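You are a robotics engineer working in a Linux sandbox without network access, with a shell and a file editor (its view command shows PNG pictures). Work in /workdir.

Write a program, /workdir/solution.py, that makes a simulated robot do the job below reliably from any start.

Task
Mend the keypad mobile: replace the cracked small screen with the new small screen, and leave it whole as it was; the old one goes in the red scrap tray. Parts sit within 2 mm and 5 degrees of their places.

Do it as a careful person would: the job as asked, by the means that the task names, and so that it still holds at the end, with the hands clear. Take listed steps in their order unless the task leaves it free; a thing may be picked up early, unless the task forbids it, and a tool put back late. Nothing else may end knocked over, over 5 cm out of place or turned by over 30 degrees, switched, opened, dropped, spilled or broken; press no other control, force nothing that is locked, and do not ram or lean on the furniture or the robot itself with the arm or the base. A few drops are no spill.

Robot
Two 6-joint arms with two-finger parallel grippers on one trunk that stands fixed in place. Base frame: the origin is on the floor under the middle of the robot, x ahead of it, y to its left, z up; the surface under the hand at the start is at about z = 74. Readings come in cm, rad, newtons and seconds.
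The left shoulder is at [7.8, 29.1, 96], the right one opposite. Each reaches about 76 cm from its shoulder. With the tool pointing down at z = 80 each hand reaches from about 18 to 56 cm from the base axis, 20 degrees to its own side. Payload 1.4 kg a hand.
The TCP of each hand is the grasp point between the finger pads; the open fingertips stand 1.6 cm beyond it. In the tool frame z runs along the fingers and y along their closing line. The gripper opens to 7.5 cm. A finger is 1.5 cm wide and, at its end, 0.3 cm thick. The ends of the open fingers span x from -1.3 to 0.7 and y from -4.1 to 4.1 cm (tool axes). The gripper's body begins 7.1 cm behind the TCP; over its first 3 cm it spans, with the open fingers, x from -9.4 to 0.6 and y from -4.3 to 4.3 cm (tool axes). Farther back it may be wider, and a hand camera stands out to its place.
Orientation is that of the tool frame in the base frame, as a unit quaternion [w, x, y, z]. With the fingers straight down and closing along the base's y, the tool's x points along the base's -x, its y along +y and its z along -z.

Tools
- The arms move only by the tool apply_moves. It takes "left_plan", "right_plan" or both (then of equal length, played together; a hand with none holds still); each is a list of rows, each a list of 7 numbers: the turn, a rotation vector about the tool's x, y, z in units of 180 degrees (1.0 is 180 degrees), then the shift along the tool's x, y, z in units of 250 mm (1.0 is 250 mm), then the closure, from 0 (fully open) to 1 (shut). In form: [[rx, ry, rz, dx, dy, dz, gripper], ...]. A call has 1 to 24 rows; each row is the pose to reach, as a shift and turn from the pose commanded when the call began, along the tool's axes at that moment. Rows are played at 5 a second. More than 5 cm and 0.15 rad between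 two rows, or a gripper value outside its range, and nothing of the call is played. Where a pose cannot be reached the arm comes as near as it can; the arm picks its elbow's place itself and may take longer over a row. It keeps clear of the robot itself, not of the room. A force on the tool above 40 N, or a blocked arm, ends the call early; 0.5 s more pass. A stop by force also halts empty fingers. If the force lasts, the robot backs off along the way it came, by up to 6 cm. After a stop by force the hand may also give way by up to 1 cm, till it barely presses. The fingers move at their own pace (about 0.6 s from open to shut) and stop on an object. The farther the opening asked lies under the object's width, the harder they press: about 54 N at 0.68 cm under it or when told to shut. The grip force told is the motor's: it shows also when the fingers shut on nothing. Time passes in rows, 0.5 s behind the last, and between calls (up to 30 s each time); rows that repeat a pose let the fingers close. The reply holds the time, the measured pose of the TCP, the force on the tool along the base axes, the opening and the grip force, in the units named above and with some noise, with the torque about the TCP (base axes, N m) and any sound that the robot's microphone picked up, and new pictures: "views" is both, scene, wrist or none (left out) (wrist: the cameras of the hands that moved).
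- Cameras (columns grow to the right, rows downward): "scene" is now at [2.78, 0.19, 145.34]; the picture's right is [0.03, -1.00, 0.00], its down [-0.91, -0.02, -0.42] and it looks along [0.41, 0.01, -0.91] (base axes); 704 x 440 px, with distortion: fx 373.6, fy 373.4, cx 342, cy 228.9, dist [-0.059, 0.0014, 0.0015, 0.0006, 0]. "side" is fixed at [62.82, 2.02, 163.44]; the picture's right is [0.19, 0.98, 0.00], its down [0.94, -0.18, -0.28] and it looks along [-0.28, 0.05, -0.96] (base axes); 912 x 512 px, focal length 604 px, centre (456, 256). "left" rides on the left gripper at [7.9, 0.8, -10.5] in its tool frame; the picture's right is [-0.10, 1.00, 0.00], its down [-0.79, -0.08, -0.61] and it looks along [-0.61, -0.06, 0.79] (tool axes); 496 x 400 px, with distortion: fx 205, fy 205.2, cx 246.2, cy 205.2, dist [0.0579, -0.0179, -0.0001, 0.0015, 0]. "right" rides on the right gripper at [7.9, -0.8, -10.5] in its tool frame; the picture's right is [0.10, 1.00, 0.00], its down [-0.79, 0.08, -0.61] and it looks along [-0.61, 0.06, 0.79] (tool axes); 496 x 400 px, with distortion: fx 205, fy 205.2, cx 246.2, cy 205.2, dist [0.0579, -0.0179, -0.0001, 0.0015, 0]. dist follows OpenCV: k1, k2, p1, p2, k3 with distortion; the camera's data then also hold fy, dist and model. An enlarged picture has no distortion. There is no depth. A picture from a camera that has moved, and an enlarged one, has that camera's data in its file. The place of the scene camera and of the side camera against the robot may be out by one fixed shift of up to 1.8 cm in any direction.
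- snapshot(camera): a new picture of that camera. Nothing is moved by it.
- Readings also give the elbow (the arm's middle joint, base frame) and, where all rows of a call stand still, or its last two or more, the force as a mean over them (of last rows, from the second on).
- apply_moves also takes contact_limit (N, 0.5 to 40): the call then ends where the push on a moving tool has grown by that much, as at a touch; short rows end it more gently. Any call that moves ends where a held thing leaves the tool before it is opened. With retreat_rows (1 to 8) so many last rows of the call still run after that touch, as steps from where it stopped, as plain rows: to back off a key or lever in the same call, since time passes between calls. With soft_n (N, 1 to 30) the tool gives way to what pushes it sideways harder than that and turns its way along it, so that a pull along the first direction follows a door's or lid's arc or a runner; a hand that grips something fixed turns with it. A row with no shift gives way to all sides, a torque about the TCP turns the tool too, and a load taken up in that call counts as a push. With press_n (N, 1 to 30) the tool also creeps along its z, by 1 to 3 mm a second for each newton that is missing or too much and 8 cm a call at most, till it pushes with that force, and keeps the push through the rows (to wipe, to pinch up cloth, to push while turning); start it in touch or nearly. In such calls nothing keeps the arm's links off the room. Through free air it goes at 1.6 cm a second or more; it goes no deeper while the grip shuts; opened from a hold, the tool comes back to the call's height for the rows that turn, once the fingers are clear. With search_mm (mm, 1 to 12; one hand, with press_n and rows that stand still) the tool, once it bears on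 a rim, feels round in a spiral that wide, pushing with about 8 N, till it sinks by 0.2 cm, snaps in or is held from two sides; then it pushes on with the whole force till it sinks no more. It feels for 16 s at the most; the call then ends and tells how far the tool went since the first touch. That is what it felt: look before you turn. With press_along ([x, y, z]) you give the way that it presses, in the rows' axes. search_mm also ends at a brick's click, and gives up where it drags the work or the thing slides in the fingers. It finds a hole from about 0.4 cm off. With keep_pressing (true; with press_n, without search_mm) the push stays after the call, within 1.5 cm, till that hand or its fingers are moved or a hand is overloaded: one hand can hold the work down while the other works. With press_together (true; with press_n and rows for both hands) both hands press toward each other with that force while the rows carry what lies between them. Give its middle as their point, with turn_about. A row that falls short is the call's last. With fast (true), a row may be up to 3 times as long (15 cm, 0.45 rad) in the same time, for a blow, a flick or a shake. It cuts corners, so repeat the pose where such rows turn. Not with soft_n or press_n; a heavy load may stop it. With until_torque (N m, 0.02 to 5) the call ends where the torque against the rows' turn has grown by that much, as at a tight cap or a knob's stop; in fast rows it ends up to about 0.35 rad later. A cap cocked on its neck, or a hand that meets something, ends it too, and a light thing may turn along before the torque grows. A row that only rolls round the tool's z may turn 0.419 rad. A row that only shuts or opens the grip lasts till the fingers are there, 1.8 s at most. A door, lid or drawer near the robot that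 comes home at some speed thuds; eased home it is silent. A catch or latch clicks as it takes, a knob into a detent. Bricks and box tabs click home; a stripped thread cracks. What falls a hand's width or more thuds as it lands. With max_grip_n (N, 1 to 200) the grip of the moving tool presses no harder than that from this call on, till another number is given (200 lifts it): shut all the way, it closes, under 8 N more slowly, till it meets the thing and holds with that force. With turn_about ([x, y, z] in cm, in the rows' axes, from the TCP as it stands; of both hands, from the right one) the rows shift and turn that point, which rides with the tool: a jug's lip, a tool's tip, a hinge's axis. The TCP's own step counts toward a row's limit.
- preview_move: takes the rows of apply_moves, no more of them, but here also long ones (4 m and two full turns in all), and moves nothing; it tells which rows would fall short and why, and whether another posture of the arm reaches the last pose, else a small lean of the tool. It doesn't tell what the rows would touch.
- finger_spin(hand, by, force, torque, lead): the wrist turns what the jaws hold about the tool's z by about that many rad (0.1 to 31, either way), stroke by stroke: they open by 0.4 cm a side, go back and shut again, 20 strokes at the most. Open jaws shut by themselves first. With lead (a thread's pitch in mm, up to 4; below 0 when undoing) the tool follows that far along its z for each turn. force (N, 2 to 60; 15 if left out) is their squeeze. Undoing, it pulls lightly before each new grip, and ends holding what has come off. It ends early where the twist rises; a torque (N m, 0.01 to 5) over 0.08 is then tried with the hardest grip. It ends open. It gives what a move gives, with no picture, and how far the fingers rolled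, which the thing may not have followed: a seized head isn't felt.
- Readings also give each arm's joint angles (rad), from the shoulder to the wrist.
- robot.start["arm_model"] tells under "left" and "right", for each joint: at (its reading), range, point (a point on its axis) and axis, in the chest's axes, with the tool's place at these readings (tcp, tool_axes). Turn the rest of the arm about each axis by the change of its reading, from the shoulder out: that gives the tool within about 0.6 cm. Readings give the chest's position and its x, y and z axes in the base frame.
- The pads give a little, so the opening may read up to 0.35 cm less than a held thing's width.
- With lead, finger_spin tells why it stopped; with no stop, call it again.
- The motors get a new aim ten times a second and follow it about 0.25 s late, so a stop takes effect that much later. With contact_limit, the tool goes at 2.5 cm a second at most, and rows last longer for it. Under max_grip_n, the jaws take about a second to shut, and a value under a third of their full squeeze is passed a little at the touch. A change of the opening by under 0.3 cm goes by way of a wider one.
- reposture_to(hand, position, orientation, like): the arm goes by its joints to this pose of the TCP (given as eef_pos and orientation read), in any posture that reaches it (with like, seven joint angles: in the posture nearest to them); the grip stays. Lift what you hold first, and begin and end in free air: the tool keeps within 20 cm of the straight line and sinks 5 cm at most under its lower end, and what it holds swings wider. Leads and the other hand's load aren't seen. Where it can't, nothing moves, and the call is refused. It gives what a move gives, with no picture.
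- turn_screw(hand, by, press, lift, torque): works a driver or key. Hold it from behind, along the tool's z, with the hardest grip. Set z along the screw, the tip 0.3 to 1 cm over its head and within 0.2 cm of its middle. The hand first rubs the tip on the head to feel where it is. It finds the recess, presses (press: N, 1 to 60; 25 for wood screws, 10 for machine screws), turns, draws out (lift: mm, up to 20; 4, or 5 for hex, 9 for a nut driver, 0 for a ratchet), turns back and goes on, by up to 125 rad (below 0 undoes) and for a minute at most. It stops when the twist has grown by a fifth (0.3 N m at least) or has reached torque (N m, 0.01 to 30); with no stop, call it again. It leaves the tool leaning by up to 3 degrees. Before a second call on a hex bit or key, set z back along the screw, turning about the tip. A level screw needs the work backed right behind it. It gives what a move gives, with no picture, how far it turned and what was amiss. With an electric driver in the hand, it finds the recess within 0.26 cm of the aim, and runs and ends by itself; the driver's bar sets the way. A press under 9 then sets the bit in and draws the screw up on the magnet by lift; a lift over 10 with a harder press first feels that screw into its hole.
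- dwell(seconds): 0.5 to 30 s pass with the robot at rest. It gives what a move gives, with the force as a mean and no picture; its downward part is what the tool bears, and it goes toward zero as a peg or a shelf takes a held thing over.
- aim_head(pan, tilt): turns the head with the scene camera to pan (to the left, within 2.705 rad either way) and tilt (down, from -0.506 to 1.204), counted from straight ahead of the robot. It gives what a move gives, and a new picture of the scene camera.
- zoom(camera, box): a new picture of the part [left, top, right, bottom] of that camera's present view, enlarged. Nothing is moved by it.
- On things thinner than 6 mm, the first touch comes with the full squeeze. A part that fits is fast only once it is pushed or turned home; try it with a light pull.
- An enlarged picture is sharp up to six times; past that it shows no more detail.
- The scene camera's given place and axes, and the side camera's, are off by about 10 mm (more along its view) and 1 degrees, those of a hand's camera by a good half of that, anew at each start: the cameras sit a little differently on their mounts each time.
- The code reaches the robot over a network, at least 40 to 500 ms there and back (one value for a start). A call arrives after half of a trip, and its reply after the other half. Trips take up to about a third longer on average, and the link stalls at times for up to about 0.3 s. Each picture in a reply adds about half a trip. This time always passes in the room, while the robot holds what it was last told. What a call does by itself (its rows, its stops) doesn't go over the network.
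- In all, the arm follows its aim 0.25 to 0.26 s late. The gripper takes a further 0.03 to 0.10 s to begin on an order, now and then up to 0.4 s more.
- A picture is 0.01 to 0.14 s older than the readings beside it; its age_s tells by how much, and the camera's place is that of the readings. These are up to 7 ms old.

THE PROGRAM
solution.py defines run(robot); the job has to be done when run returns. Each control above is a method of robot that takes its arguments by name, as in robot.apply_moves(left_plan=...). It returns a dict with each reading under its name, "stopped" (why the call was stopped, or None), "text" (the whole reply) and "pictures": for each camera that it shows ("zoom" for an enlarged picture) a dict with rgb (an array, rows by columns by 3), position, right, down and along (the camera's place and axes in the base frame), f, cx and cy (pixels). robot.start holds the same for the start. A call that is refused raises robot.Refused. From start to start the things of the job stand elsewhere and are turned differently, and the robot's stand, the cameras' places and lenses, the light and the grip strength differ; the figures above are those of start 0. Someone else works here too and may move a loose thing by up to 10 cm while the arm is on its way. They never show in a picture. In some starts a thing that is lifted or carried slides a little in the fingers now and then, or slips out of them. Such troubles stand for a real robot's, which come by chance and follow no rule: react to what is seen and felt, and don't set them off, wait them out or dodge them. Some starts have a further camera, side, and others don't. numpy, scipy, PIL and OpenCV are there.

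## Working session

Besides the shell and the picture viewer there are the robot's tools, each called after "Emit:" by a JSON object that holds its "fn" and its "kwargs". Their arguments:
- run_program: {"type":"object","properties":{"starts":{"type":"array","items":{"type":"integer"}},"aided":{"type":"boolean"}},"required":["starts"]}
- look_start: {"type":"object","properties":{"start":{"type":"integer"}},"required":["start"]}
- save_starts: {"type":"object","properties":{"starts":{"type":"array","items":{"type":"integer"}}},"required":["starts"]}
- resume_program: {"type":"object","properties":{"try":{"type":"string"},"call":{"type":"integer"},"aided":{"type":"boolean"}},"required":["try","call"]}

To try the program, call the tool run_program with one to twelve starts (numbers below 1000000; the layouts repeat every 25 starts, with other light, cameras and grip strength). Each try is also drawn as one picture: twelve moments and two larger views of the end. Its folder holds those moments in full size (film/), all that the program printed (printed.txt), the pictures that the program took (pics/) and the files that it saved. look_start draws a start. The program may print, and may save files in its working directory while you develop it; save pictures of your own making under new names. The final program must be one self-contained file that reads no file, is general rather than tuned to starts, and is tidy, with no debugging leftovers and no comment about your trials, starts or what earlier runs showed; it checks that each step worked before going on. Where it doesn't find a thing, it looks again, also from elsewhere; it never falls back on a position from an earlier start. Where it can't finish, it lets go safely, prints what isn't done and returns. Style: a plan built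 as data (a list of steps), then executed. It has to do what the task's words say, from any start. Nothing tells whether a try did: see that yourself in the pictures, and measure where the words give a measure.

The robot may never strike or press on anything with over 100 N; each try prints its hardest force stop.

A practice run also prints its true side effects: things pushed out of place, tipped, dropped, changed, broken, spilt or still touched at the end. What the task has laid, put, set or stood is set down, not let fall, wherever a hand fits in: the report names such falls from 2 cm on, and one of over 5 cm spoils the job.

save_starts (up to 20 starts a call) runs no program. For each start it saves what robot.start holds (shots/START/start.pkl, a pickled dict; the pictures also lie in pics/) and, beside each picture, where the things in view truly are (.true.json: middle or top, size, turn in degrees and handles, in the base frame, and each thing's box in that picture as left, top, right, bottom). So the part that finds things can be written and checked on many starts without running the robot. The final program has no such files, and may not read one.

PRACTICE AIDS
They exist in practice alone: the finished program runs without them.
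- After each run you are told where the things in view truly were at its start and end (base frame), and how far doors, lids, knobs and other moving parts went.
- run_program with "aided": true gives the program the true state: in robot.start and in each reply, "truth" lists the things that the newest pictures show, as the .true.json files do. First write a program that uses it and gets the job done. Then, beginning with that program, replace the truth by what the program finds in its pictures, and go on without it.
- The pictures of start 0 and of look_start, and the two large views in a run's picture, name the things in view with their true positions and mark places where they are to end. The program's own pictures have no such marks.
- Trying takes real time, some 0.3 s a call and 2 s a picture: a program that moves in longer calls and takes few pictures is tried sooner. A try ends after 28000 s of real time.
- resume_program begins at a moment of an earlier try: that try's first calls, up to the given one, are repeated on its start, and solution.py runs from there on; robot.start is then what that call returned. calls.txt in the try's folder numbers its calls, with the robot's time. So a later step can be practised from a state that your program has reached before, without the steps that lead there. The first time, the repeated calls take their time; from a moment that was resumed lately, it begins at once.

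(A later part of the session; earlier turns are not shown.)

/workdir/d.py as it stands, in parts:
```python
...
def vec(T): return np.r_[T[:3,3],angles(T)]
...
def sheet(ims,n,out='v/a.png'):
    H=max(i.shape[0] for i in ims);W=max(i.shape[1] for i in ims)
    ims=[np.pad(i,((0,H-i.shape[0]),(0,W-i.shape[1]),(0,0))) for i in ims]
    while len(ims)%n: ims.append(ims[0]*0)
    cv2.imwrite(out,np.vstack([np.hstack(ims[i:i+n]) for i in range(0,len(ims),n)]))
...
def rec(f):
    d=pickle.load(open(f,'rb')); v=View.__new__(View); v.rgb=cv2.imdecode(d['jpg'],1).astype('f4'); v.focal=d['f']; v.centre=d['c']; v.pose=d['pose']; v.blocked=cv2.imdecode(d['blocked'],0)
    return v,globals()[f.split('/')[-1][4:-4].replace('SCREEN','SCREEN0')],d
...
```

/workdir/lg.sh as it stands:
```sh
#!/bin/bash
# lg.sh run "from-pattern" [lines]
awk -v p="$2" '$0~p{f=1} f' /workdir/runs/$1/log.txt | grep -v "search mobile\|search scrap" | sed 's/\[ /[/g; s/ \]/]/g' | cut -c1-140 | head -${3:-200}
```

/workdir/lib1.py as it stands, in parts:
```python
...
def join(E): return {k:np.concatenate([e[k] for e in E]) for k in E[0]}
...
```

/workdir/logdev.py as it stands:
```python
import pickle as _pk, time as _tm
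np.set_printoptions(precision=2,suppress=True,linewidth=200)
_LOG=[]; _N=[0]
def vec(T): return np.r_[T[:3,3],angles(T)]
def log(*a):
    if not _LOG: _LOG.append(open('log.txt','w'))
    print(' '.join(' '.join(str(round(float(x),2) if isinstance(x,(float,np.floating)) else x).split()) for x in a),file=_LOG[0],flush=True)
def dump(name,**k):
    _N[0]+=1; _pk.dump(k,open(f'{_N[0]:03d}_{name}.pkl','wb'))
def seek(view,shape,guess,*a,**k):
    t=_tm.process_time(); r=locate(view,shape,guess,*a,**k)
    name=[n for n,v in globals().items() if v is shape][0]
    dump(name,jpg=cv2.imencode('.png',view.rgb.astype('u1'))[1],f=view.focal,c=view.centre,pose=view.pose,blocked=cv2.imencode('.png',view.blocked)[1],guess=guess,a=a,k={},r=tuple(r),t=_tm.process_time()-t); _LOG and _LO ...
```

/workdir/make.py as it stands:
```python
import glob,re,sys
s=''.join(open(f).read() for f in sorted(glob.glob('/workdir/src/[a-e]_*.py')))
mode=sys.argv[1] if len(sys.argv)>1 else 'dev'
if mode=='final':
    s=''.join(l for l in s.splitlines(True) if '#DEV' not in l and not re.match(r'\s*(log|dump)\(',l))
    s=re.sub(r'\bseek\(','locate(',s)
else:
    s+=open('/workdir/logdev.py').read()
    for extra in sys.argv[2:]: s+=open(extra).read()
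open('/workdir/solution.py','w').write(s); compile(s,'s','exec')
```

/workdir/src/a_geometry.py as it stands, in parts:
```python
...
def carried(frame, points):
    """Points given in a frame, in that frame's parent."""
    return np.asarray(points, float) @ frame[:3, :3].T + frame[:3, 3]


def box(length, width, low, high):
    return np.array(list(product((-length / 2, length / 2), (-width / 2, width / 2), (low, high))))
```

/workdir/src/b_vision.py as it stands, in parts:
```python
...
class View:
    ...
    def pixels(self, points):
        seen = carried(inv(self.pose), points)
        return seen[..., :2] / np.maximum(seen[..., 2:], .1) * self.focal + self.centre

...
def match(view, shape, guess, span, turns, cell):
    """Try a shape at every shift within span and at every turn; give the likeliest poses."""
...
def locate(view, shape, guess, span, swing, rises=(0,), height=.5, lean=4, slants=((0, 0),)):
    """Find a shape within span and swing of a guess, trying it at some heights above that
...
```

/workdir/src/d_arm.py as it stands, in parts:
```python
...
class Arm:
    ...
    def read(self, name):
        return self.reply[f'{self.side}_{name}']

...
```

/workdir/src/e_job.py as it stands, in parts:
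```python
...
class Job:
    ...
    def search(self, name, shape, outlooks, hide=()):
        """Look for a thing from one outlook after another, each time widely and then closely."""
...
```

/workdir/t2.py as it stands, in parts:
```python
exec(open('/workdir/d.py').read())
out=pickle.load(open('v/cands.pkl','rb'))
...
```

```bash
cd /workdir && cp -r src src_027 && python3 make.py final && cp solution.py final_027.py; grep -B9 -A1 "TROUBLE" runs/027_start400/log.txt | grep -v "search" | cut -c1-120; echo; grep -B12 "TROUBLE" runs/027_start405/log.txt | grep -v "search mob\|settle" | cut -c1-130; echo; ./lg.sh 027_start407 "click on the screen clip" 50 | grep "see\|shut\|held\|pushed" | head -18; ./lg.sh 027_start404 "put the cracked" 40 | grep "grip\|carry\|tray\|touch\|see \|held"
```

```text
settle [-0.06 0.03 -0.1 ]
ease [ 0.16 -0.06 0.22] [-0.8, -0.3, 0.9]
pushed 0.35 [ 0.07 -0.18 -0.13]
heard snap
ease [0.13 0.07 0.46] [-0.1, 1.5, 1.3]
pushed 0.7 [ 0.15 -0.06 -0.24]
heard pop
#94 align 0.98 [-0.01 -0.02 0.06 -0.06 0.03 -0.13]
#95 seated screen clip 0.68 [-0.02 -0.02 0.08 -0.44 -0.43 -0.59]
TROUBLE the screen clip does not sit right
--
pushed 0.35 [ 0.05 -0.04 -0.18]
ease [ 0.08 -0.02 0.51] [-0.5, 0.6, 2.7]
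pushed 0.7 [ 0.04 -0.08 -0.19]
heard snap
ease [ 0.02 -0.04 1.02] [-0.9, 1.8, 4.5]
pushed 1.4 [-0.02 -0.05 -0.39]
#125 align 0.94 [-0.07 0.07 0.14 0.04 0.11 0.12]
#126 seated screen clip 0.81 [-0.04 0. 0.02 0.31 -0.04 0.91]
==== click on the front cover
TROUBLE stopped in row 2 (left hand): the held thing left the tool; the commanded pose is now the measured one

#26 align 0.86 [-0.06 -0.09 0.07 0.06 0.16 -0.05]
#27 seated screen clip 0.96 [ 0.02 -0. 0.03 0.15 -0.23 -0.01]
#28 align 0.79 [-0.11 -0.02 -0.05 -0.05 0.07 -0.16]
#29 seated screen clip 0.93 [ 0.02 -0.01 0.03 0.21 -0.42 -0.03]
shut -0.06 30.3 [-0.03 0.03 0.01] [ 0.02 -0.03 -0. ]
heard pop
lift 2.2 1.86 [1.3, -0.4, -0.7] 3.69
#30 #31 held screen clip 0.73 0.51 0.56 [-0.05 -0. -0. -0.22 -0.09 0.21]
carry [31. -1. 74. 0. 0. 44.65]
#32 #33 held screen clip 0.83 0.51 0.52 [ 0.01 0.04 0.02 0.23 -0.14 -0.07]
TROUBLE stopped in row 5 (left hand): the held thing left the tool; the commanded pose is now the measured one
--
shut -0.09 14.7 [ 0.03 -0.01 0.03] [-0.01 0.04 -0.09]
lift 2.2 1.87 [4.1, -1.5, -0.5] 3.31
#58 #59 held cracked screen 0.85 0.61 0.62 [-0.02 -0.02 -0.02 0.32 -0.19 -0.11]
carry [ 57.04 -4.14 75.39 -18.64 -12.71 44.17]
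#60 tray 0.95 [-0.17 0.44 -0.09 0.27 0.01 0.33]
carry [ 57.48 -4.33 75.57 -23.7 -16.2 43.82]
#61 #62 held cracked screen 0.98 0.69 0.69 [ 0.01 -0. 0. 0.12 -0.13 -0.1 ]
touch -2.1 [ 2.05 1.53 1.76 1.32 1.15 0.72 0.42 0.16 -0.08 -0.17 -0.33 -0.61 -0.61 -0.66] [-0.7, 0.7, 2.2]
#63 tray 0.99 [ 0.17 -2.14 -1.01 -0.99 0.15 -1.45]
#64 #65 see cracked screen 0.97 [-0.2 1.16 1.1 -0.73 -0.46 -1.89]
TROUBLE the cracked screen is not in the tray

#66 #67 see screen clip 0.98 [-0.08 -0.16 -0.11 -0.4 0.15 -0.05]
#68 see screen clip 0.89 [-0.07 0.04 0.08 0.49 0.55 0.02]
#69 see screen clip 0.91 [0.01 0.11 -0.01 0.29 -0.44 0.2]
shut -0.09 34.2 [0.03 0.05 -0.] [-0.02 -0.11 0.02]
#70 #71 held screen clip 0.82 0.63 0.6 [0.13 -0.04 0. 0.21 -0.5 -0.14]
#72 #73 held screen clip 0.76 0.54 0.51 [-0.01 0.01 0. -0.14 0.13 -0.4]
pushed 0.35 [0.15 0.08 -0.02]
pushed 0.7 [0.14 0.06 -0.15]
pushed 1.4 [0.18 0.06 -0.18]
#77 #78 held screen clip 0.78 0.55 0.56 [-0.01 -0.02 0. 0.29 -0.31 0.82]
pushed 0.35 [0.11 0.05 -0.11]
pushed 0.7 [0.21 0.09 -0.12]
pushed 1.4 [0.23 0.02 -0.17]
#82 #83 held screen clip 0.73 0.55 0.54 [-0.01 -0. 0.01 0.17 -0.18 0.17]
pushed 0.35 [0.08 0.11 -0.02]
pushed 0.7 [0.21 0.07 -0.13]
pushed 1.4 [0.16 0.01 -0.18]
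#87 #88 held screen clip 0.7 0.54 0.49 [-0. -0. 0. 0.1 -0.03 -0.14]
==== put the cracked screen in the scrap tray
grip cracked screen left (0, 0) 0 True
#46 #47 held cracked screen 0.93 0.76 0.76 [-0.02 0.07 0.02 0.46 0.82 -0.07]
carry [56.93 -7.87 75.39 -21.6 -8.45 63.8]
#48 tray 0.9 [-0.22 0.19 -0.04 0.57 0.34 0.38]
carry [57.23 -7.85 75.35 -21.58 -8.51 63.8]
#49 #50 held cracked screen 0.91 0.76 0.76 [-0. 0. 0.01 0.08 0.07 -0.]
touch -1.8 [1.36 1.18 1.09 1.14 0.93 0.69 0.32 0.1 -0.12 -0.27 -0.38 -0.55 -0.48] [0.2, 1.0, 2.1]
#51 tray 0.44 [0.49 -2.12 -0.67 -0.03 0.28 0.91]
#52 tray 0.6 [-0.2 0.51 0.04 0.56 0.86 1.06]
#53 #54 see cracked screen 0.98 [0.04 -0.19 0.99 -1.32 -0.25 1.07]
grip new screen left (0, 0) 0 True
#56 #57 see new screen 1.0 [0.26 0.03 -0.07 0.27 -0.11 0.08]
#58 see new screen 1.0 [-0.09 -0.05 0.01 -0.04 0.06 0.01]
#59 see new screen 1.0 [-0.06 -0.01 0.04 0.02 -0.04 -0.15]
#60 #61 held new screen 1.0 0.82 0.82 [-0.07 -0.03 0.02 -1.17 0.24 -0.31]
carry [50.49 3.07 75.8 0. 0. 44.63]
#62 #63 held new screen 0.85 0.74 0.74 [-0.01 -0. -0. -0.11 0.13 -0.01]
```

```bash
cd /workdir && cat > t.py <<'EOF'
import glob,re,numpy as np
np.set_printoptions(precision=2,suppress=True,linewidth=170)
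for part in ('screen clip','front cover','new screen'):
    print(part)
    for f in sorted(glob.glob('runs/02[4-9]*/log.txt')):
        cur=None; snap=False; out=[]; g=''
        for l in open(f):
            m=re.search(r'held (\w+ \w+)',l)
            if m and m[1]!='thing left': cur=m[1]
            if l.startswith('grip') and part in l: g=l.split()[3][0]+l.split()[6]+('f' if '(180' in l else '')
            if 'heard snap' in l: snap=True
            m=re.search(r'pushed ([\d.]+) \[(.*)\]',l)
            if m:
                if cur==part: out.append(('| '+g+' ' if m[1] in('0.35','0.15') and (part!='new screen' or m[1]=='0.15') else '')+','.join('%d'%round(100*float(x)) for x in m[2].split())+('*' if snap else ''))
                snap=False
        if out: print('  ',f[14:17],*out)
EOF
python3 t.py | cut -c1-210 | awk '/front cover/{n=1} {if(n==0)print; else {printf "%s", $0; if(NR%3==0) print ""}}'; grep -n "" runs/027_start400/calls.txt | sed -n '158,175p' | cut -c1-150
```

```text
screen clip
   309 | l0f 3,-12,4 -1,-15,-1*
   310 | l0 -7,-3,-4*
   311 | l0 -5,-2,-5*
   312 | l0 7,-5,0 6,-15,-6 -1,-9,-13 | l0 -4,-9,-2 7,-6,-6 5,-6,-9 | l0 2,-6,-4 -1,-9,-5 -2,-10,-8 | l0 1,-7,-5 2,-8,-6 -6,-4,-12 | l0 -1,3,4*
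   307 | r14 3,0,-6*
   315 | l0 -2,1,-7*
   321 | r14 -23,-17,16 -24,-16,12*
   400 | l0 6,-5,20 -11,-9,-8 -5,-8,-9 | l0 6,-20,4 7,-20,-10 5,-21,-13 | l0 6,-16,-7 8,-20,-9 3,-23,-13 | l0 7,-18,-13 15,-6,-24* | l0 6,-18,26 6,-20,23 -3,-22,19 | l0 5,-4,-18 4,-8,-19 -2,-5,-39*
   401 | l0 5,0,-6*
   402 | l0 4,-1,-14*
   403 | l0 6,0,-7*
   404 | l0 -6,-3,-14*
   405 | l0f -5,1,-13*
   406 | l0 -2,-7,1*
   407 | r14 15,8,-2 14,6,-15 18,6,-18 | r14 11,5,-11 21,9,-12 23,2,-17 | r14 8,11,-2 21,7,-13 16,1,-18 | r14 13,6,-10 23,7,-11 28,4,-11 | r14 11,-4,-12*
   408 | r7 -1,4,-7*
   409 | l0 2,-2,-6*
front cover   309 | l0 -1,-3,1 -14,0,-13*   310 | l0 4,-6,8 -2,-3,-8*
   311 | l0 -3,-3,3*   312 | l0 3,-6,8 0,-1,-10*   307 | r7 12,13,30 16,10,28 18,0,19 | r7 -5,10,13 -3,-2,1*
   315 | r21 12,0,33 22,-4,35 22,1,29 | r21 1,3,11 2,0,9 1,-8,4 | r21 2,-2,9 2,1,8 1,2,5 | r21 1,1,11 1,3,9 2,3,6 | l0f 0,-3,8 2,-1,-9*   321 | l28 12,4,7 -2,-7,-10*   400 | l0 4,1,-1*
   401 | l0 -7,-9,4 -11,-5,-10*   402 | l0 -8,-4,-3*   403 | l0 -5,-6,8 -9,-4,-7*
   404 | l0 -1,-4,10 -5,-3,-8*   405 | l0f -3,-4,8 2,1,-10*   406 | r28 4,-4,7 1,1,-5*
   407 | r7 -1,1,-1*   408 | r0 -2,0,6 -7,5,-6*   409 | r7 1,9,-3*
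new screen   309 | l0 0,-10,5   310 | l0 5,-8,14 9,-16,13
   311 | l0 0,-5,-5   312 | l0 1,-14,13 13,-31,8 | l0 -3,-8,11 10,-14,10   307 | r14 2,0,2
   315 | l0 -2,-3,4   321 | r21 7,-1,12 26,26,12 | r21 15,2,18 20,15,17 | r21 3,1,15 11,7,14   400 | l-7 6,-10,19 12,-11,18
   401 | l0 6,-5,10 6,-13,8   402 | l0 2,-3,4   403 | l0 0,-7,10 -1,-6,8
   404 | l0 1,-6,4   405 | l0f 6,-10,8   406 | l0 4,-6,9 7,-10,9
   407 | r14 15,6,23 17,5,22   408 | r14 -3,2,1   409 | l0 3,-2,15 13,-4,11
158:158 372.1 s apply_moves
159:159 372.5 s zoom
160:160 380.0 s apply_moves
161:161 385.8 s apply_moves
162:162 391.5 s apply_moves
163:163 397.2 s apply_moves
164:164 400.3 s apply_moves
165:165 400.7 s zoom
166:166 410.4 s apply_moves
167:167 410.8 s zoom
168:168 418.2 s apply_moves
169:169 423.9 s apply_moves
170:170 429.7 s apply_moves
171:171 435.5 s apply_moves
172:172 438.4 s apply_moves
173:173 438.9 s zoom
174:174 449.0 s apply_moves
175:175 449.4 s zoom
```

```bash
cd /workdir && cat > t.py <<'EOF'
exec(open('/workdir/d.py').read())
import re
np.set_printoptions(precision=2)
ims=[]
for f in sorted(glob.glob('runs/02[4-9]*/log.txt')):
    for l in open(f):
        m=re.match(r'#(\d+) +seated new screen',l)
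        if m:
            v,sh,d=rec(glob.glob(f[:-7]+'%03d_*.pkl'%int(m[1]))[0]); g=d['guess']
            r=locate(v,sh,g,.4,4,(0,),.3,6); print(f[14:17],' '.join(l.split()[4:]),'| free',vec(inv(g)@r.place))
            if f[14:17] in '312 400 407 409 408 321 404 310':
                px=v.pixels(carried(g,box(5.6,4.8,0,.4))); c=(px.min(0)+px.max(0))/2; h=(px.max(0)-px.min(0)).max()/2
                M=np.array([[200/h,0,200-c[0]*200/h],[0,200/h,200-c[1]*200/h]])
                im=cv2.warpAffine(v.rgb[...,::-1].astype('u1'),M,(400,400),flags=cv2.INTER_CUBIC); cv2.putText(im,f[14:17],(3,14),0,.5,(0,255,255),1); ims.append(im)
sheet(ims,4)
EOF
python3 t.py
```

```text
309 0.99 [-0.01 -0.04 -0.04 0.24 0.02 0.04] | free [-0.   -0.04 -0.05  0.29 -0.06  0.05]
310 0.99 [ 0. 0.03 -0.07 0.14 -0.26 0.07] | free [ 0.01  0.03 -0.08  0.07 -0.4   0.07]
311 0.99 [ 0.04 -0.02 -0.03 0.14 0.16 0.06] | free [ 0.04 -0.02 -0.04  0.14  0.09  0.06]
312 1.0 [ 0.02 0.03 -0.02 0.07 0.14 -0.01] | free [ 0.02  0.03 -0.03  0.04  0.1  -0.02]
307 0.82 [ 0.04 0.03 -0. 0.35 0.1 0.1 ] | free [ 0.04  0.03 -0.    0.37  0.09  0.11]
315 0.94 [-0.02 0.15 0.07 2.01 -0.24 1.35] | free [-0.04  0.15  0.09  2.37 -0.11  1.4 ]
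315 0.98 [-0.03 0.15 0.08 2.02 -0.22 1.29] | free [-0.04  0.16  0.1   2.32 -0.13  1.33]
315 1.0 [ 0.05 0.01 -0.03 -0.28 -0.4 0.08] | free [ 0.06  0.01 -0.03 -0.34 -0.47  0.08]
321 0.97 [ 0. -0.03 -0.03 0.01 -0.07 0.08] | free [ 0.01 -0.03 -0.03  0.04 -0.06  0.08]
400 0.93 [-0.01 0.01 -0.07 0.59 0.07 0.04] | free [-0.    0.   -0.09  0.61 -0.04  0.04]
401 0.99 [ 0. -0.01 -0.06 0.27 -0.21 -0.04] | free [ 0.01 -0.01 -0.08  0.3  -0.32 -0.03]
402 0.99 [ 0.04 -0.04 -0.03 0.32 0.02 0.1 ] | free [ 0.04 -0.04 -0.04  0.36 -0.04  0.1 ]
403 1.0 [ 0.05 -0. -0.03 0.23 0.04 0.22] | free [ 0.06 -0.   -0.04  0.23 -0.01  0.23]
404 1.0 [ 0.05 -0.01 -0.04 0.21 0.02 0.38] | free [ 0.06 -0.01 -0.05  0.22 -0.03  0.38]
405 0.98 [ 0. 0.01 -0.02 0. -0.17 -0.22] | free [-0.01  0.01 -0.03 -0.08 -0.08 -0.17]
406 0.97 [ 0.03 0.01 -0.07 0.28 -0.01 0.64] | free [ 0.04  0.01 -0.09  0.18 -0.15  0.65]
407 0.95 [ 0. 0.02 -0.01 0.03 0.05 -0.23] | free [ 0.    0.02 -0.02  0.04  0.04 -0.23]
408 1.0 [ 0.05 -0.03 -0.03 0.1 -0.06 -0.1 ] | free [ 0.06 -0.03 -0.03  0.12 -0.09 -0.09]
409 0.91 [-0.02 -0.04 -0.02 0.12 0.1 0.26] | free [-0.02 -0.04 -0.02  0.12  0.07  0.26]
```

View /workdir/v/a.png

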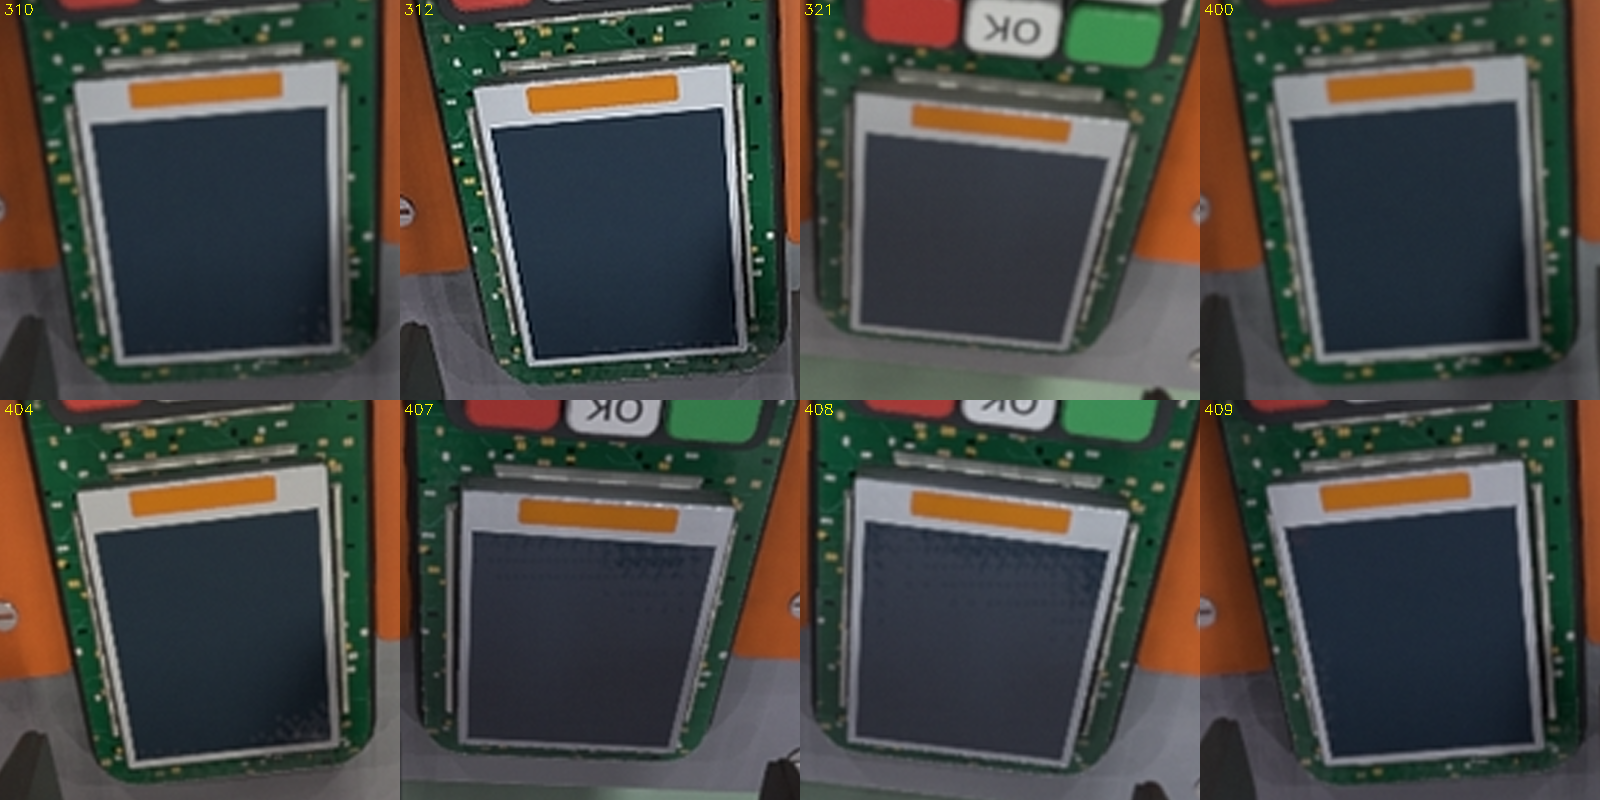

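```bash
cd /workdir && cat > t.py <<'EOF'
import glob,re,numpy as np
np.set_printoptions(precision=2,suppress=True,linewidth=170)
D={}
for f in sorted(glob.glob('runs/02[4-9]*/log.txt')):
    if f[5:8] in ('025','026'): continue
    for l in open(f):
        m=re.search(r'seated (\w+ \w+) ([\d.]+) \[(.*)\]',l)
        if m:
            v=np.array(m[3].split(),float); D.setdefault(m[1],[]).append([1-float(m[2]),np.hypot(*v[:2]),abs(v[2]),np.hypot(*v[3:5]),abs(v[5])])
for k,a in D.items(): print(k,len(a),np.percentile(a,[50,90,97,100],axis=0).T.round(2).tolist())
EOF
python3 t.py; sed -n '/def push_home/,/def bring/p' src/e_job.py
```

```text
front cover 42 [[0.02, 0.04, 0.04, 0.05], [0.0, 0.01, 0.01, 0.01], [0.01, 0.02, 0.02, 0.03], [0.11, 0.2, 0.25, 0.3], [0.05, 0.11, 0.14, 0.14]]
screen clip 46 [[0.07, 0.2, 0.33, 0.35], [0.02, 0.03, 0.04, 0.31], [0.02, 0.03, 0.08, 0.09], [0.11, 0.36, 0.58, 0.95], [0.04, 0.54, 0.83, 0.93]]
cracked screen 31 [[0.01, 0.05, 0.16, 0.16], [0.03, 0.04, 0.04, 0.04], [0.03, 0.05, 0.06, 0.07], [0.27, 0.43, 0.53, 0.55], [0.04, 0.09, 0.09, 0.12]]
new screen 14 [[0.01, 0.06, 0.08, 0.09], [0.04, 0.05, 0.06, 0.06], [0.03, 0.07, 0.07, 0.07], [0.22, 0.34, 0.5, 0.59], [0.1, 0.34, 0.54, 0.64]]
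    def push_home(self, seat):
        """Ease the held part down into its seat, feeling round for it; True once it is there."""
        arm, part = self.arm, self.part
        arm.heard = ''
        pushes = ((.35, 0), (.7, .25), (1.4, .35)) if part.clicks else ((.15, 0), (.35, .2))
        for depth, circle in pushes:
            arm.ease(raised(seat, -depth) @ inv(self.held), circle)
            error = (inv(seat) @ arm.tool @ self.held)[:3, 3]
            log('  pushed', depth, error)
            if part.clicks and arm.latched:
                return True
            if not part.clicks and error[2] < .08 and norm(error[:2]) < .18:
                return True
        return not part.clicks and error[2] < .25 and norm(error[:2]) < .25

    def put_in_seat(self, goal):
        arm, part = self.arm, self.part
        seat = self.carry(goal)
        for attempt in range(4):
            view = arm.view(np.r_[carried(self.holder, box(12.5, 8.6, 1, 3)),
                                  part.shape.surroundings(arm.tool @ self.held, .6)])
            self.check_hold(view)
            self.align(view, 1.8)
            arm.settle(raised(seat, .9) @ inv(self.held), .3)
            view = self.holder_view()
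            part.mask(view, arm.tool @ self.held)
            self.align(view)
            arm.settle(raised(seat, .6) @ inv(self.held), (.08, .08, .25))
            if self.push_home(seat):
                break
            arm.move(raised(seat, 2.2) @ inv(self.held), pace=.4)
        else:
            raise Trouble(f'the {part.name} does not go home')
        self.let_go()
        if not self.see_seated(part) or part.clicks and not arm.latched:
            raise Trouble(f'the {part.name} does not sit right')

    def bring(self, part, where):
```

```bash
cd /workdir && ls && wc -l src/*.py && cat src/a_geometry.py src/b_vision.py
```

```text
V.npy
arm0.py
ba1.py
ba2.py
cat.py
d.py
dev.py
drop.py
ed.py
exp.py
few.py
final_027.py
fing0.py
fing1.py
fing2.py
kin.py
lg.sh
lib0.py
lib1.py
lib2.py
logdev.py
lst.py
m1.py
make.py
mont.py
pics
reach.py
runs
shots
solution.py
sr.py
src
src_017
src_023
src_027
st.py
start0
t.py
t2.py
v
vis.py
   91 src/a_geometry.py
  239 src/b_vision.py
   92 src/c_things.py
  303 src/d_arm.py
  649 src/e_job.py
 1374 total
"""Replace the cracked screen of a keypad mobile.

The cover and the clip are taken off and laid on the bench, the cracked screen goes
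into the red tray, the new one into its seat, and clip and cover are clicked back on.
Things are found by laying their outlines over the pictures: roughly with the head's
camera, then to a few tenths of a millimetre with the camera of the working hand.

Lengths are in cm, angles in degrees (joints in rad), and poses are 4 x 4 matrices.
A thing's own frame has its origin under its middle, z up and x along its length,
from the keypad's end of the mobile to the screen's.
"""
from collections import namedtuple
from dataclasses import dataclass, replace
from itertools import chain, cycle, product

import cv2
import numpy as np
from numpy.linalg import inv, norm
from scipy.optimize import least_squares
from scipy.spatial.transform import Rotation


class Trouble(Exception):
    """Something did not go as it should."""


# ---------------------------------------------------------------- poses

def pose(position=(0, 0, 0), rotation=np.eye(3)):
    matrix = np.eye(4)
    matrix[:3, :3], matrix[:3, 3] = rotation, position
    return matrix


def shift(x=0, y=0, z=0):
    return pose((x, y, z))


def turn(x=0, y=0, z=0):
    """A turn by the rotation vector (x, y, z)."""
    return pose(rotation=Rotation.from_rotvec((x, y, z), degrees=True).as_matrix())


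def angles(frame):
    return Rotation.from_matrix(frame[:3, :3]).as_rotvec(degrees=True)


def heading(frame):
    return np.degrees(np.arctan2(frame[1, 0], frame[0, 0]))


def tilt(frame):
    return np.degrees(np.arccos(np.clip(frame[2, 2], -1, 1)))


def levelled(frame):
    return pose(frame[:3, 3]) @ turn(z=heading(frame))


def rested(frame):
    """A pose as it was seen, made level if it nearly is."""
    return frame if tilt(frame) > 6 else levelled(frame)


def raised(frame, by):
    return shift(z=by) @ frame


def at_height(frame, z):
    return raised(frame, z - frame[2, 3])


def apart(one, other):
    """The distance between two poses, seen from above."""
    return norm((one - other)[:2, 3])


def between(start, end, share):
    position = start[:3, 3] + share * (end[:3, 3] - start[:3, 3])
    return pose(position, start[:3, :3]) @ turn(*share * angles(inv(start) @ end))


def carried(frame, points):
    """Points given in a frame, in that frame's parent."""
    return np.asarray(points, float) @ frame[:3, :3].T + frame[:3, 3]


def box(length, width, low, high):
    return np.array(list(product((-length / 2, length / 2), (-width / 2, width / 2), (low, high))))


# ---------------------------------------------------------------- outlines in pictures

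# How the colour inside an edge differs from that outside it, as weights of R, G and B.
LIGHT = np.array([1, 1, 1]) / 3
ORANGE = np.array([1., 0, -1])
BLUE = -ORANGE
GREY = np.array([.5, -1, .5])
RED = np.array([1., -1, 0])
ANY = np.zeros(3)

# A point on an edge, its outward normal, and the bottom and top of the wall below it.
# A wall that blurs the edge where it shows has the bottom nan.
EDGE = np.dtype([('xy', float, 2), ('normal', float, 2), ('z', float, 2), ('tint', float, 3)])


def rectangle(length, width, z, tint, centre=(0, 0), corner=.1, spacing=.2, hole=False):
    """Edge points round a rectangle with rounded corners; z is a height or (bottom, top)."""
    half = np.array([length, width]) / 2 - corner
    points = []
    for axis, sign in product((0, 1), (1, -1)):
        normal, along = sign * np.eye(2)[axis], np.eye(2)[1 - axis]
        count = round(2 * half[1 - axis] / spacing)
        points += [(half * (normal + along * ((2 * i + 1) / count - 1)), normal)
                   for i in range(count)]
    count = 4 * int(1.6 * corner / spacing)
    for i in range(count):
        angle = (i + .5) / count * 2 * np.pi
        normal = np.array([np.cos(angle), np.sin(angle)])
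        points.append((half * np.sign(normal), normal))
    return np.array([(centre + xy + corner * normal, -normal if hole else normal,
                      np.broadcast_to(z, 2), tint) for xy, normal in points], EDGE)


class View:
    """A picture without distortion, and where its camera was."""

    def __init__(self, picture):
        self.rgb = picture['rgb'].astype(np.float32)
        self.focal, self.centre = picture['f'], np.array([picture['cx'], picture['cy']])
        axes = np.array([picture['right'], picture['down'], picture['along']]).T
        self.pose = pose(picture['position'], Rotation.from_matrix(axes).as_matrix())
        self.blocked = np.zeros(self.rgb.shape[:2], np.uint8)

    @property
    def size(self):
        return np.array(self.rgb.shape[1::-1])

    def pixels(self, points):
        seen = carried(inv(self.pose), points)
        return seen[..., :2] / np.maximum(seen[..., 2:], .1) * self.focal + self.centre

    def sample(self, image, pixels, border=cv2.BORDER_REPLICATE, **options):
        pixels = pixels.astype(np.float32)
        return cv2.remap(image, pixels, None, cv2.INTER_LINEAR, borderMode=border, **options)

    def block(self, corners):
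        """Leave out of account whatever lies behind a convex body."""
        hull = cv2.convexHull(self.pixels(corners).clip(-9999, 9999).astype(np.int32))
        cv2.fillConvexPoly(self.blocked, hull, 1)
        cv2.polylines(self.blocked, [hull], True, 1, 5)

    def shows(self, pixels):
        return self.sample(self.blocked, pixels, cv2.BORDER_CONSTANT, borderValue=1) == 0

    def from_above(self, frame, half, cell):
        """The plane z = 0 of a frame, drawn square (columns x, rows y), and where it shows."""
        steps = np.arange(-half, half + 1) * cell
        grid = np.stack(np.broadcast_arrays(steps[None], steps[:, None], 0.), -1)
        pixels = self.pixels(carried(frame, grid))
        coarseness = cell * self.focal / norm(frame[:3, 3] - self.pose[:3, 3])
        smooth = cv2.GaussianBlur(self.rgb, (0, 0), max(.35 * coarseness, .3))
        return self.sample(smooth, pixels), self.shows(pixels)

    def edge_normals(self, points, tangents, outward):
        """Edge points in pixels, with the picture's outward normals and its pixels per cm."""
        pixels = self.pixels(points)
        normals = (self.pixels(points + .01 * tangents) - pixels)[:, ::-1] * (1, -1)
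        normals /= norm(normals, axis=1, keepdims=True)
        scale = ((self.pixels(points + .01 * outward) - pixels) * normals).sum(1) * 100
        return pixels, normals * np.sign(scale)[:, None], np.abs(scale)

    def nearest_edges(self, pixels, normals, tints, reach):
        """Where, within reach along each normal, the colour steps, and by how much."""
        limit = np.ceil(reach.max()) + 2
        steps = np.arange(-limit, limit + .1, .5)
        lines = pixels[:, None] + normals[:, None] * steps[:, None]
        aside = (normals[:, ::-1] * (1, -1))[:, None]
        colour = sum(self.sample(self.rgb, lines + k * aside) for k in (-1, 0, 1)) / 3
        fall = (colour[:, :-4] + colour[:, 1:-3] - colour[:, 3:-1] - colour[:, 4:]) / 2
        fall = np.where(tints.any(1)[:, None], (fall * tints[:, None]).sum(2),
                        norm(fall, axis=2) / 1.7)
        steps, before, here, after = steps[3:-3], fall[:, :-2], fall[:, 1:-1], fall[:, 2:]
        away = steps / reach[:, None]
        peaks = (here >= before) & (here > after) & (np.abs(away) <= 1)
        best = np.arange(len(pixels)), (peaks * here * np.exp(-away ** 2 / 2)).argmax(1)
        bend = np.minimum(before[best] - 2 * here[best] + after[best], -1e-6)
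        offset = steps[best[1]] + peaks[best] * (before[best] - after[best]) / bend / 4
        return pixels + normals * offset[:, None], peaks[best] * here[best]


@dataclass(eq=False)
class Shape:
    edges: np.ndarray
    likeness: callable = lambda view, place: 1      # 0 to 1, for what shows within the edges
    enough: float = .72                             # the share of the edges that has to show
    body: tuple = None                              # length, width and top of what hides low edges

    @property
    def radius(self):
        return norm(self.edges['xy'], axis=1).max()

    def surroundings(self, frame, margin):
        """Corners of the room that the thing takes up, with a margin round it."""
        length, width = 2 * (np.abs(self.edges['xy']).max(0) + margin)
        return carried(frame, box(length, width, 0, self.edges['z'][:, 1].max()))

    def silhouette(self, eye):
        """The edge points as they show from a place in the thing's frame, and which do."""
        edges = self.edges
        wall_shows = ((eye[:2] - edges['xy']) * edges['normal']).sum(1) > 0
        heights = np.where(wall_shows, *edges['z'].T)
        points, visible = np.c_[edges['xy'], np.nan_to_num(heights)], ~np.isnan(heights)
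        if self.body:
            length, width, top = self.body
            for z in np.linspace(top - 1.2, top, 5):
                share = (z - points[:, 2:]) / (eye[2] - points[:, 2:])
                crossing = np.abs(points + share * (eye - points))[:, :2]
                inside = (crossing < (length / 2, width / 2)).all(1)
                visible &= ~(inside & (share[:, 0] > 0) & (points[:, 2] < top - .5))
        return points, visible


def match(view, shape, guess, span, turns, cell):
    """Try a shape at every shift within span and at every turn; give the likeliest poses."""
    edges = shape.edges
    level = np.median(edges['z'][:, 1])
    room, radius = int(span / cell), int((shape.radius + 2) / cell)
    image, shown = view.from_above(guess @ shift(z=level), room + radius, cell)
    image = cv2.GaussianBlur(image, (0, 0), .7)
    slope = np.stack([cv2.Sobel(image, -1, 1, 0), cv2.Sobel(image, -1, 0, 1)], -1) / 8
    eye = (inv(guess) @ view.pose)[:3, 3]
    maps = {}

    def agreement(direction, tint):
        """How well each place agrees with an edge of one of 16 directions."""
        if (direction, *tint) not in maps:
            cos, sin = np.cos(direction * np.pi / 8), np.sin(direction * np.pi / 8)
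            across, along = slope @ np.float32([cos, sin]), slope @ np.float32([-sin, cos])
            if tint.any():
                across, along = -across @ np.float32(tint), along @ np.float32(tint)
            else:
                across, along = norm(across, axis=2) / 1.7, norm(along, axis=2) / 1.7
            value = np.maximum(across - np.abs(along) / 2, 0) / (np.hypot(across, along) + 2)
            value = .6 * cv2.dilate(value, np.ones((3, 3))) + .4 * value
            maps[direction, *tint] = np.where(shown, value, np.float32(.35))
        return maps[direction, *tint]

    def scores(angle):
        spin = turn(z=angle)
        points, visible = shape.silhouette(carried(spin.T, eye))
        points = carried(spin, points)
        points += (eye - points) * (level - points[:, 2:]) / (eye[2] - points[:, 2:])
        cells = (np.round(points[:, :2] / cell).astype(int) + radius).clip(0, 2 * radius)
        normals = np.degrees(np.arctan2(*edges['normal'].T[::-1])) + angle
        directions = np.round(normals / 22.5).astype(int) % 16
        return sum(agreement(direction, tint)[y:y + 2 * room + 1, x:x + 2 * room + 1]
                   for (x, y), direction, tint
                   in zip(cells[visible], directions[visible], edges['tint'][visible])
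                   ) / np.float32(visible.sum())

    table = np.array([scores(angle) for angle in turns])
    best = table.max(0)
    for _ in range(4):
        x, y = cv2.minMaxLoc(best)[3]
        cv2.circle(best, (x, y), max(room // 8, 3), 0, -1)
        yield (guess @ shift((x - room) * cell, (y - room) * cell)
               @ turn(z=turns[table[:, y, x].argmax()]))


# The share of a shape's edges that show at a place, and a merit to compare places by.
Sighting = namedtuple('Sighting', 'share place merit')


def fit(view, shape, guess, reaches, height, lean):
    """Refine a pose on the picture's edges; height and lean say how far it may be out in those."""
    edges, frame = shape.edges, guess
    outward = np.c_[edges['normal'], np.zeros(len(edges))]
    stiffness = 1 / np.r_[1, 1, height, np.radians([lean, lean, 10])] ** 2
    for reach in reaches:
        points, visible = shape.silhouette((inv(frame) @ view.pose)[:3, 3])
        pixels, normals, scale = view.edge_normals(
            carried(frame, points), np.cross(outward, (0, 0, 1)) @ frame[:3, :3].T,
            outward @ frame[:3, :3].T)
        visible &= view.shows(pixels[None])[0]
        found, contrast = view.nearest_edges(pixels, normals, edges['tint'],
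                                             (reach * scale).clip(2, 40))
        usable = visible & (contrast > 4)
        if usable.sum() < 15:
            return Sighting(0, frame, 0)
        for _ in range(5):
            local = inv(view.pose) @ frame
            seen = carried(local, points)
            misses = ((found - view.pixels(carried(frame, points))) * normals).sum(1)
            push = np.c_[normals, -(normals * seen[:, :2]).sum(1) / seen[:, 2]]
            push = push * view.focal / seen[:, 2:] @ local[:3, :3]
            jacobian = np.c_[push, np.cross(points, push)]
            spread = max(2.2 * np.median(np.abs(misses[usable])), .5)
            weights = usable * np.minimum(contrast / 30, 1) / (1 + (misses / spread) ** 2) ** 2
            weighted = jacobian.T * weights / (2 * spread) ** 2
            moved = inv(guess) @ frame
            moved = np.r_[moved[:3, 3], np.radians(angles(moved))]
            step = np.linalg.solve(weighted @ jacobian + np.diag(stiffness),
                                   weighted @ misses - stiffness * moved)
            frame = frame @ shift(*step[:3]) @ turn(*np.degrees(step[3:]))
    agree = usable / (1 + (misses / np.maximum(.03 * scale, .8)) ** 4)
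    view.last = dict(pixels=pixels, found=found, normals=normals, usable=usable, visible=visible, agree=agree > .5, misses=misses, contrast=contrast, soft=agree)  #DEV
    ends = np.abs(outward[:, 0]) > np.abs(outward[:, 1])
    share = min(agree[group].sum() / max(visible[group].sum(), min(.45 * group.sum(), 35))
                for group in (ends, ~ends))
    clarity = (agree * contrast / (contrast + 15)).sum() / max(visible.sum(), .45 * len(edges))
    likeness = shape.likeness(view, frame)
    return Sighting(share * min(likeness + .3, 1), frame, clarity * (likeness + .05))


def locate(view, shape, guess, span, swing, rises=(0,), height=.5, lean=4, slants=((0, 0),)):
    """Find a shape within span and swing of a guess, trying it at some heights above that
    and at some slants."""
    ray = view.pose[:3, 3] - guess[:3, 3]
    cell = max(.05, span / 120, min(span / 12, .12), .8 * norm(ray) / view.focal)
    count = int(np.radians(swing) * shape.radius / (2.5 * cell)) + 1
    turns = np.linspace(-swing, swing, 2 * count + 1)
    reaches = np.geomspace(2.5 * cell, .05, 4)
    guesses = [pose(ray * rise / ray[2]) @ guess @ turn(*slant)
               for rise, slant in product(rises, slants)]
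    starts = [start for guess in guesses for start in match(view, shape, guess, span, turns, cell)]
    return max((fit(view, shape, start, reaches, height, lean) for start in starts),
               key=lambda sighting: sighting.merit)
```

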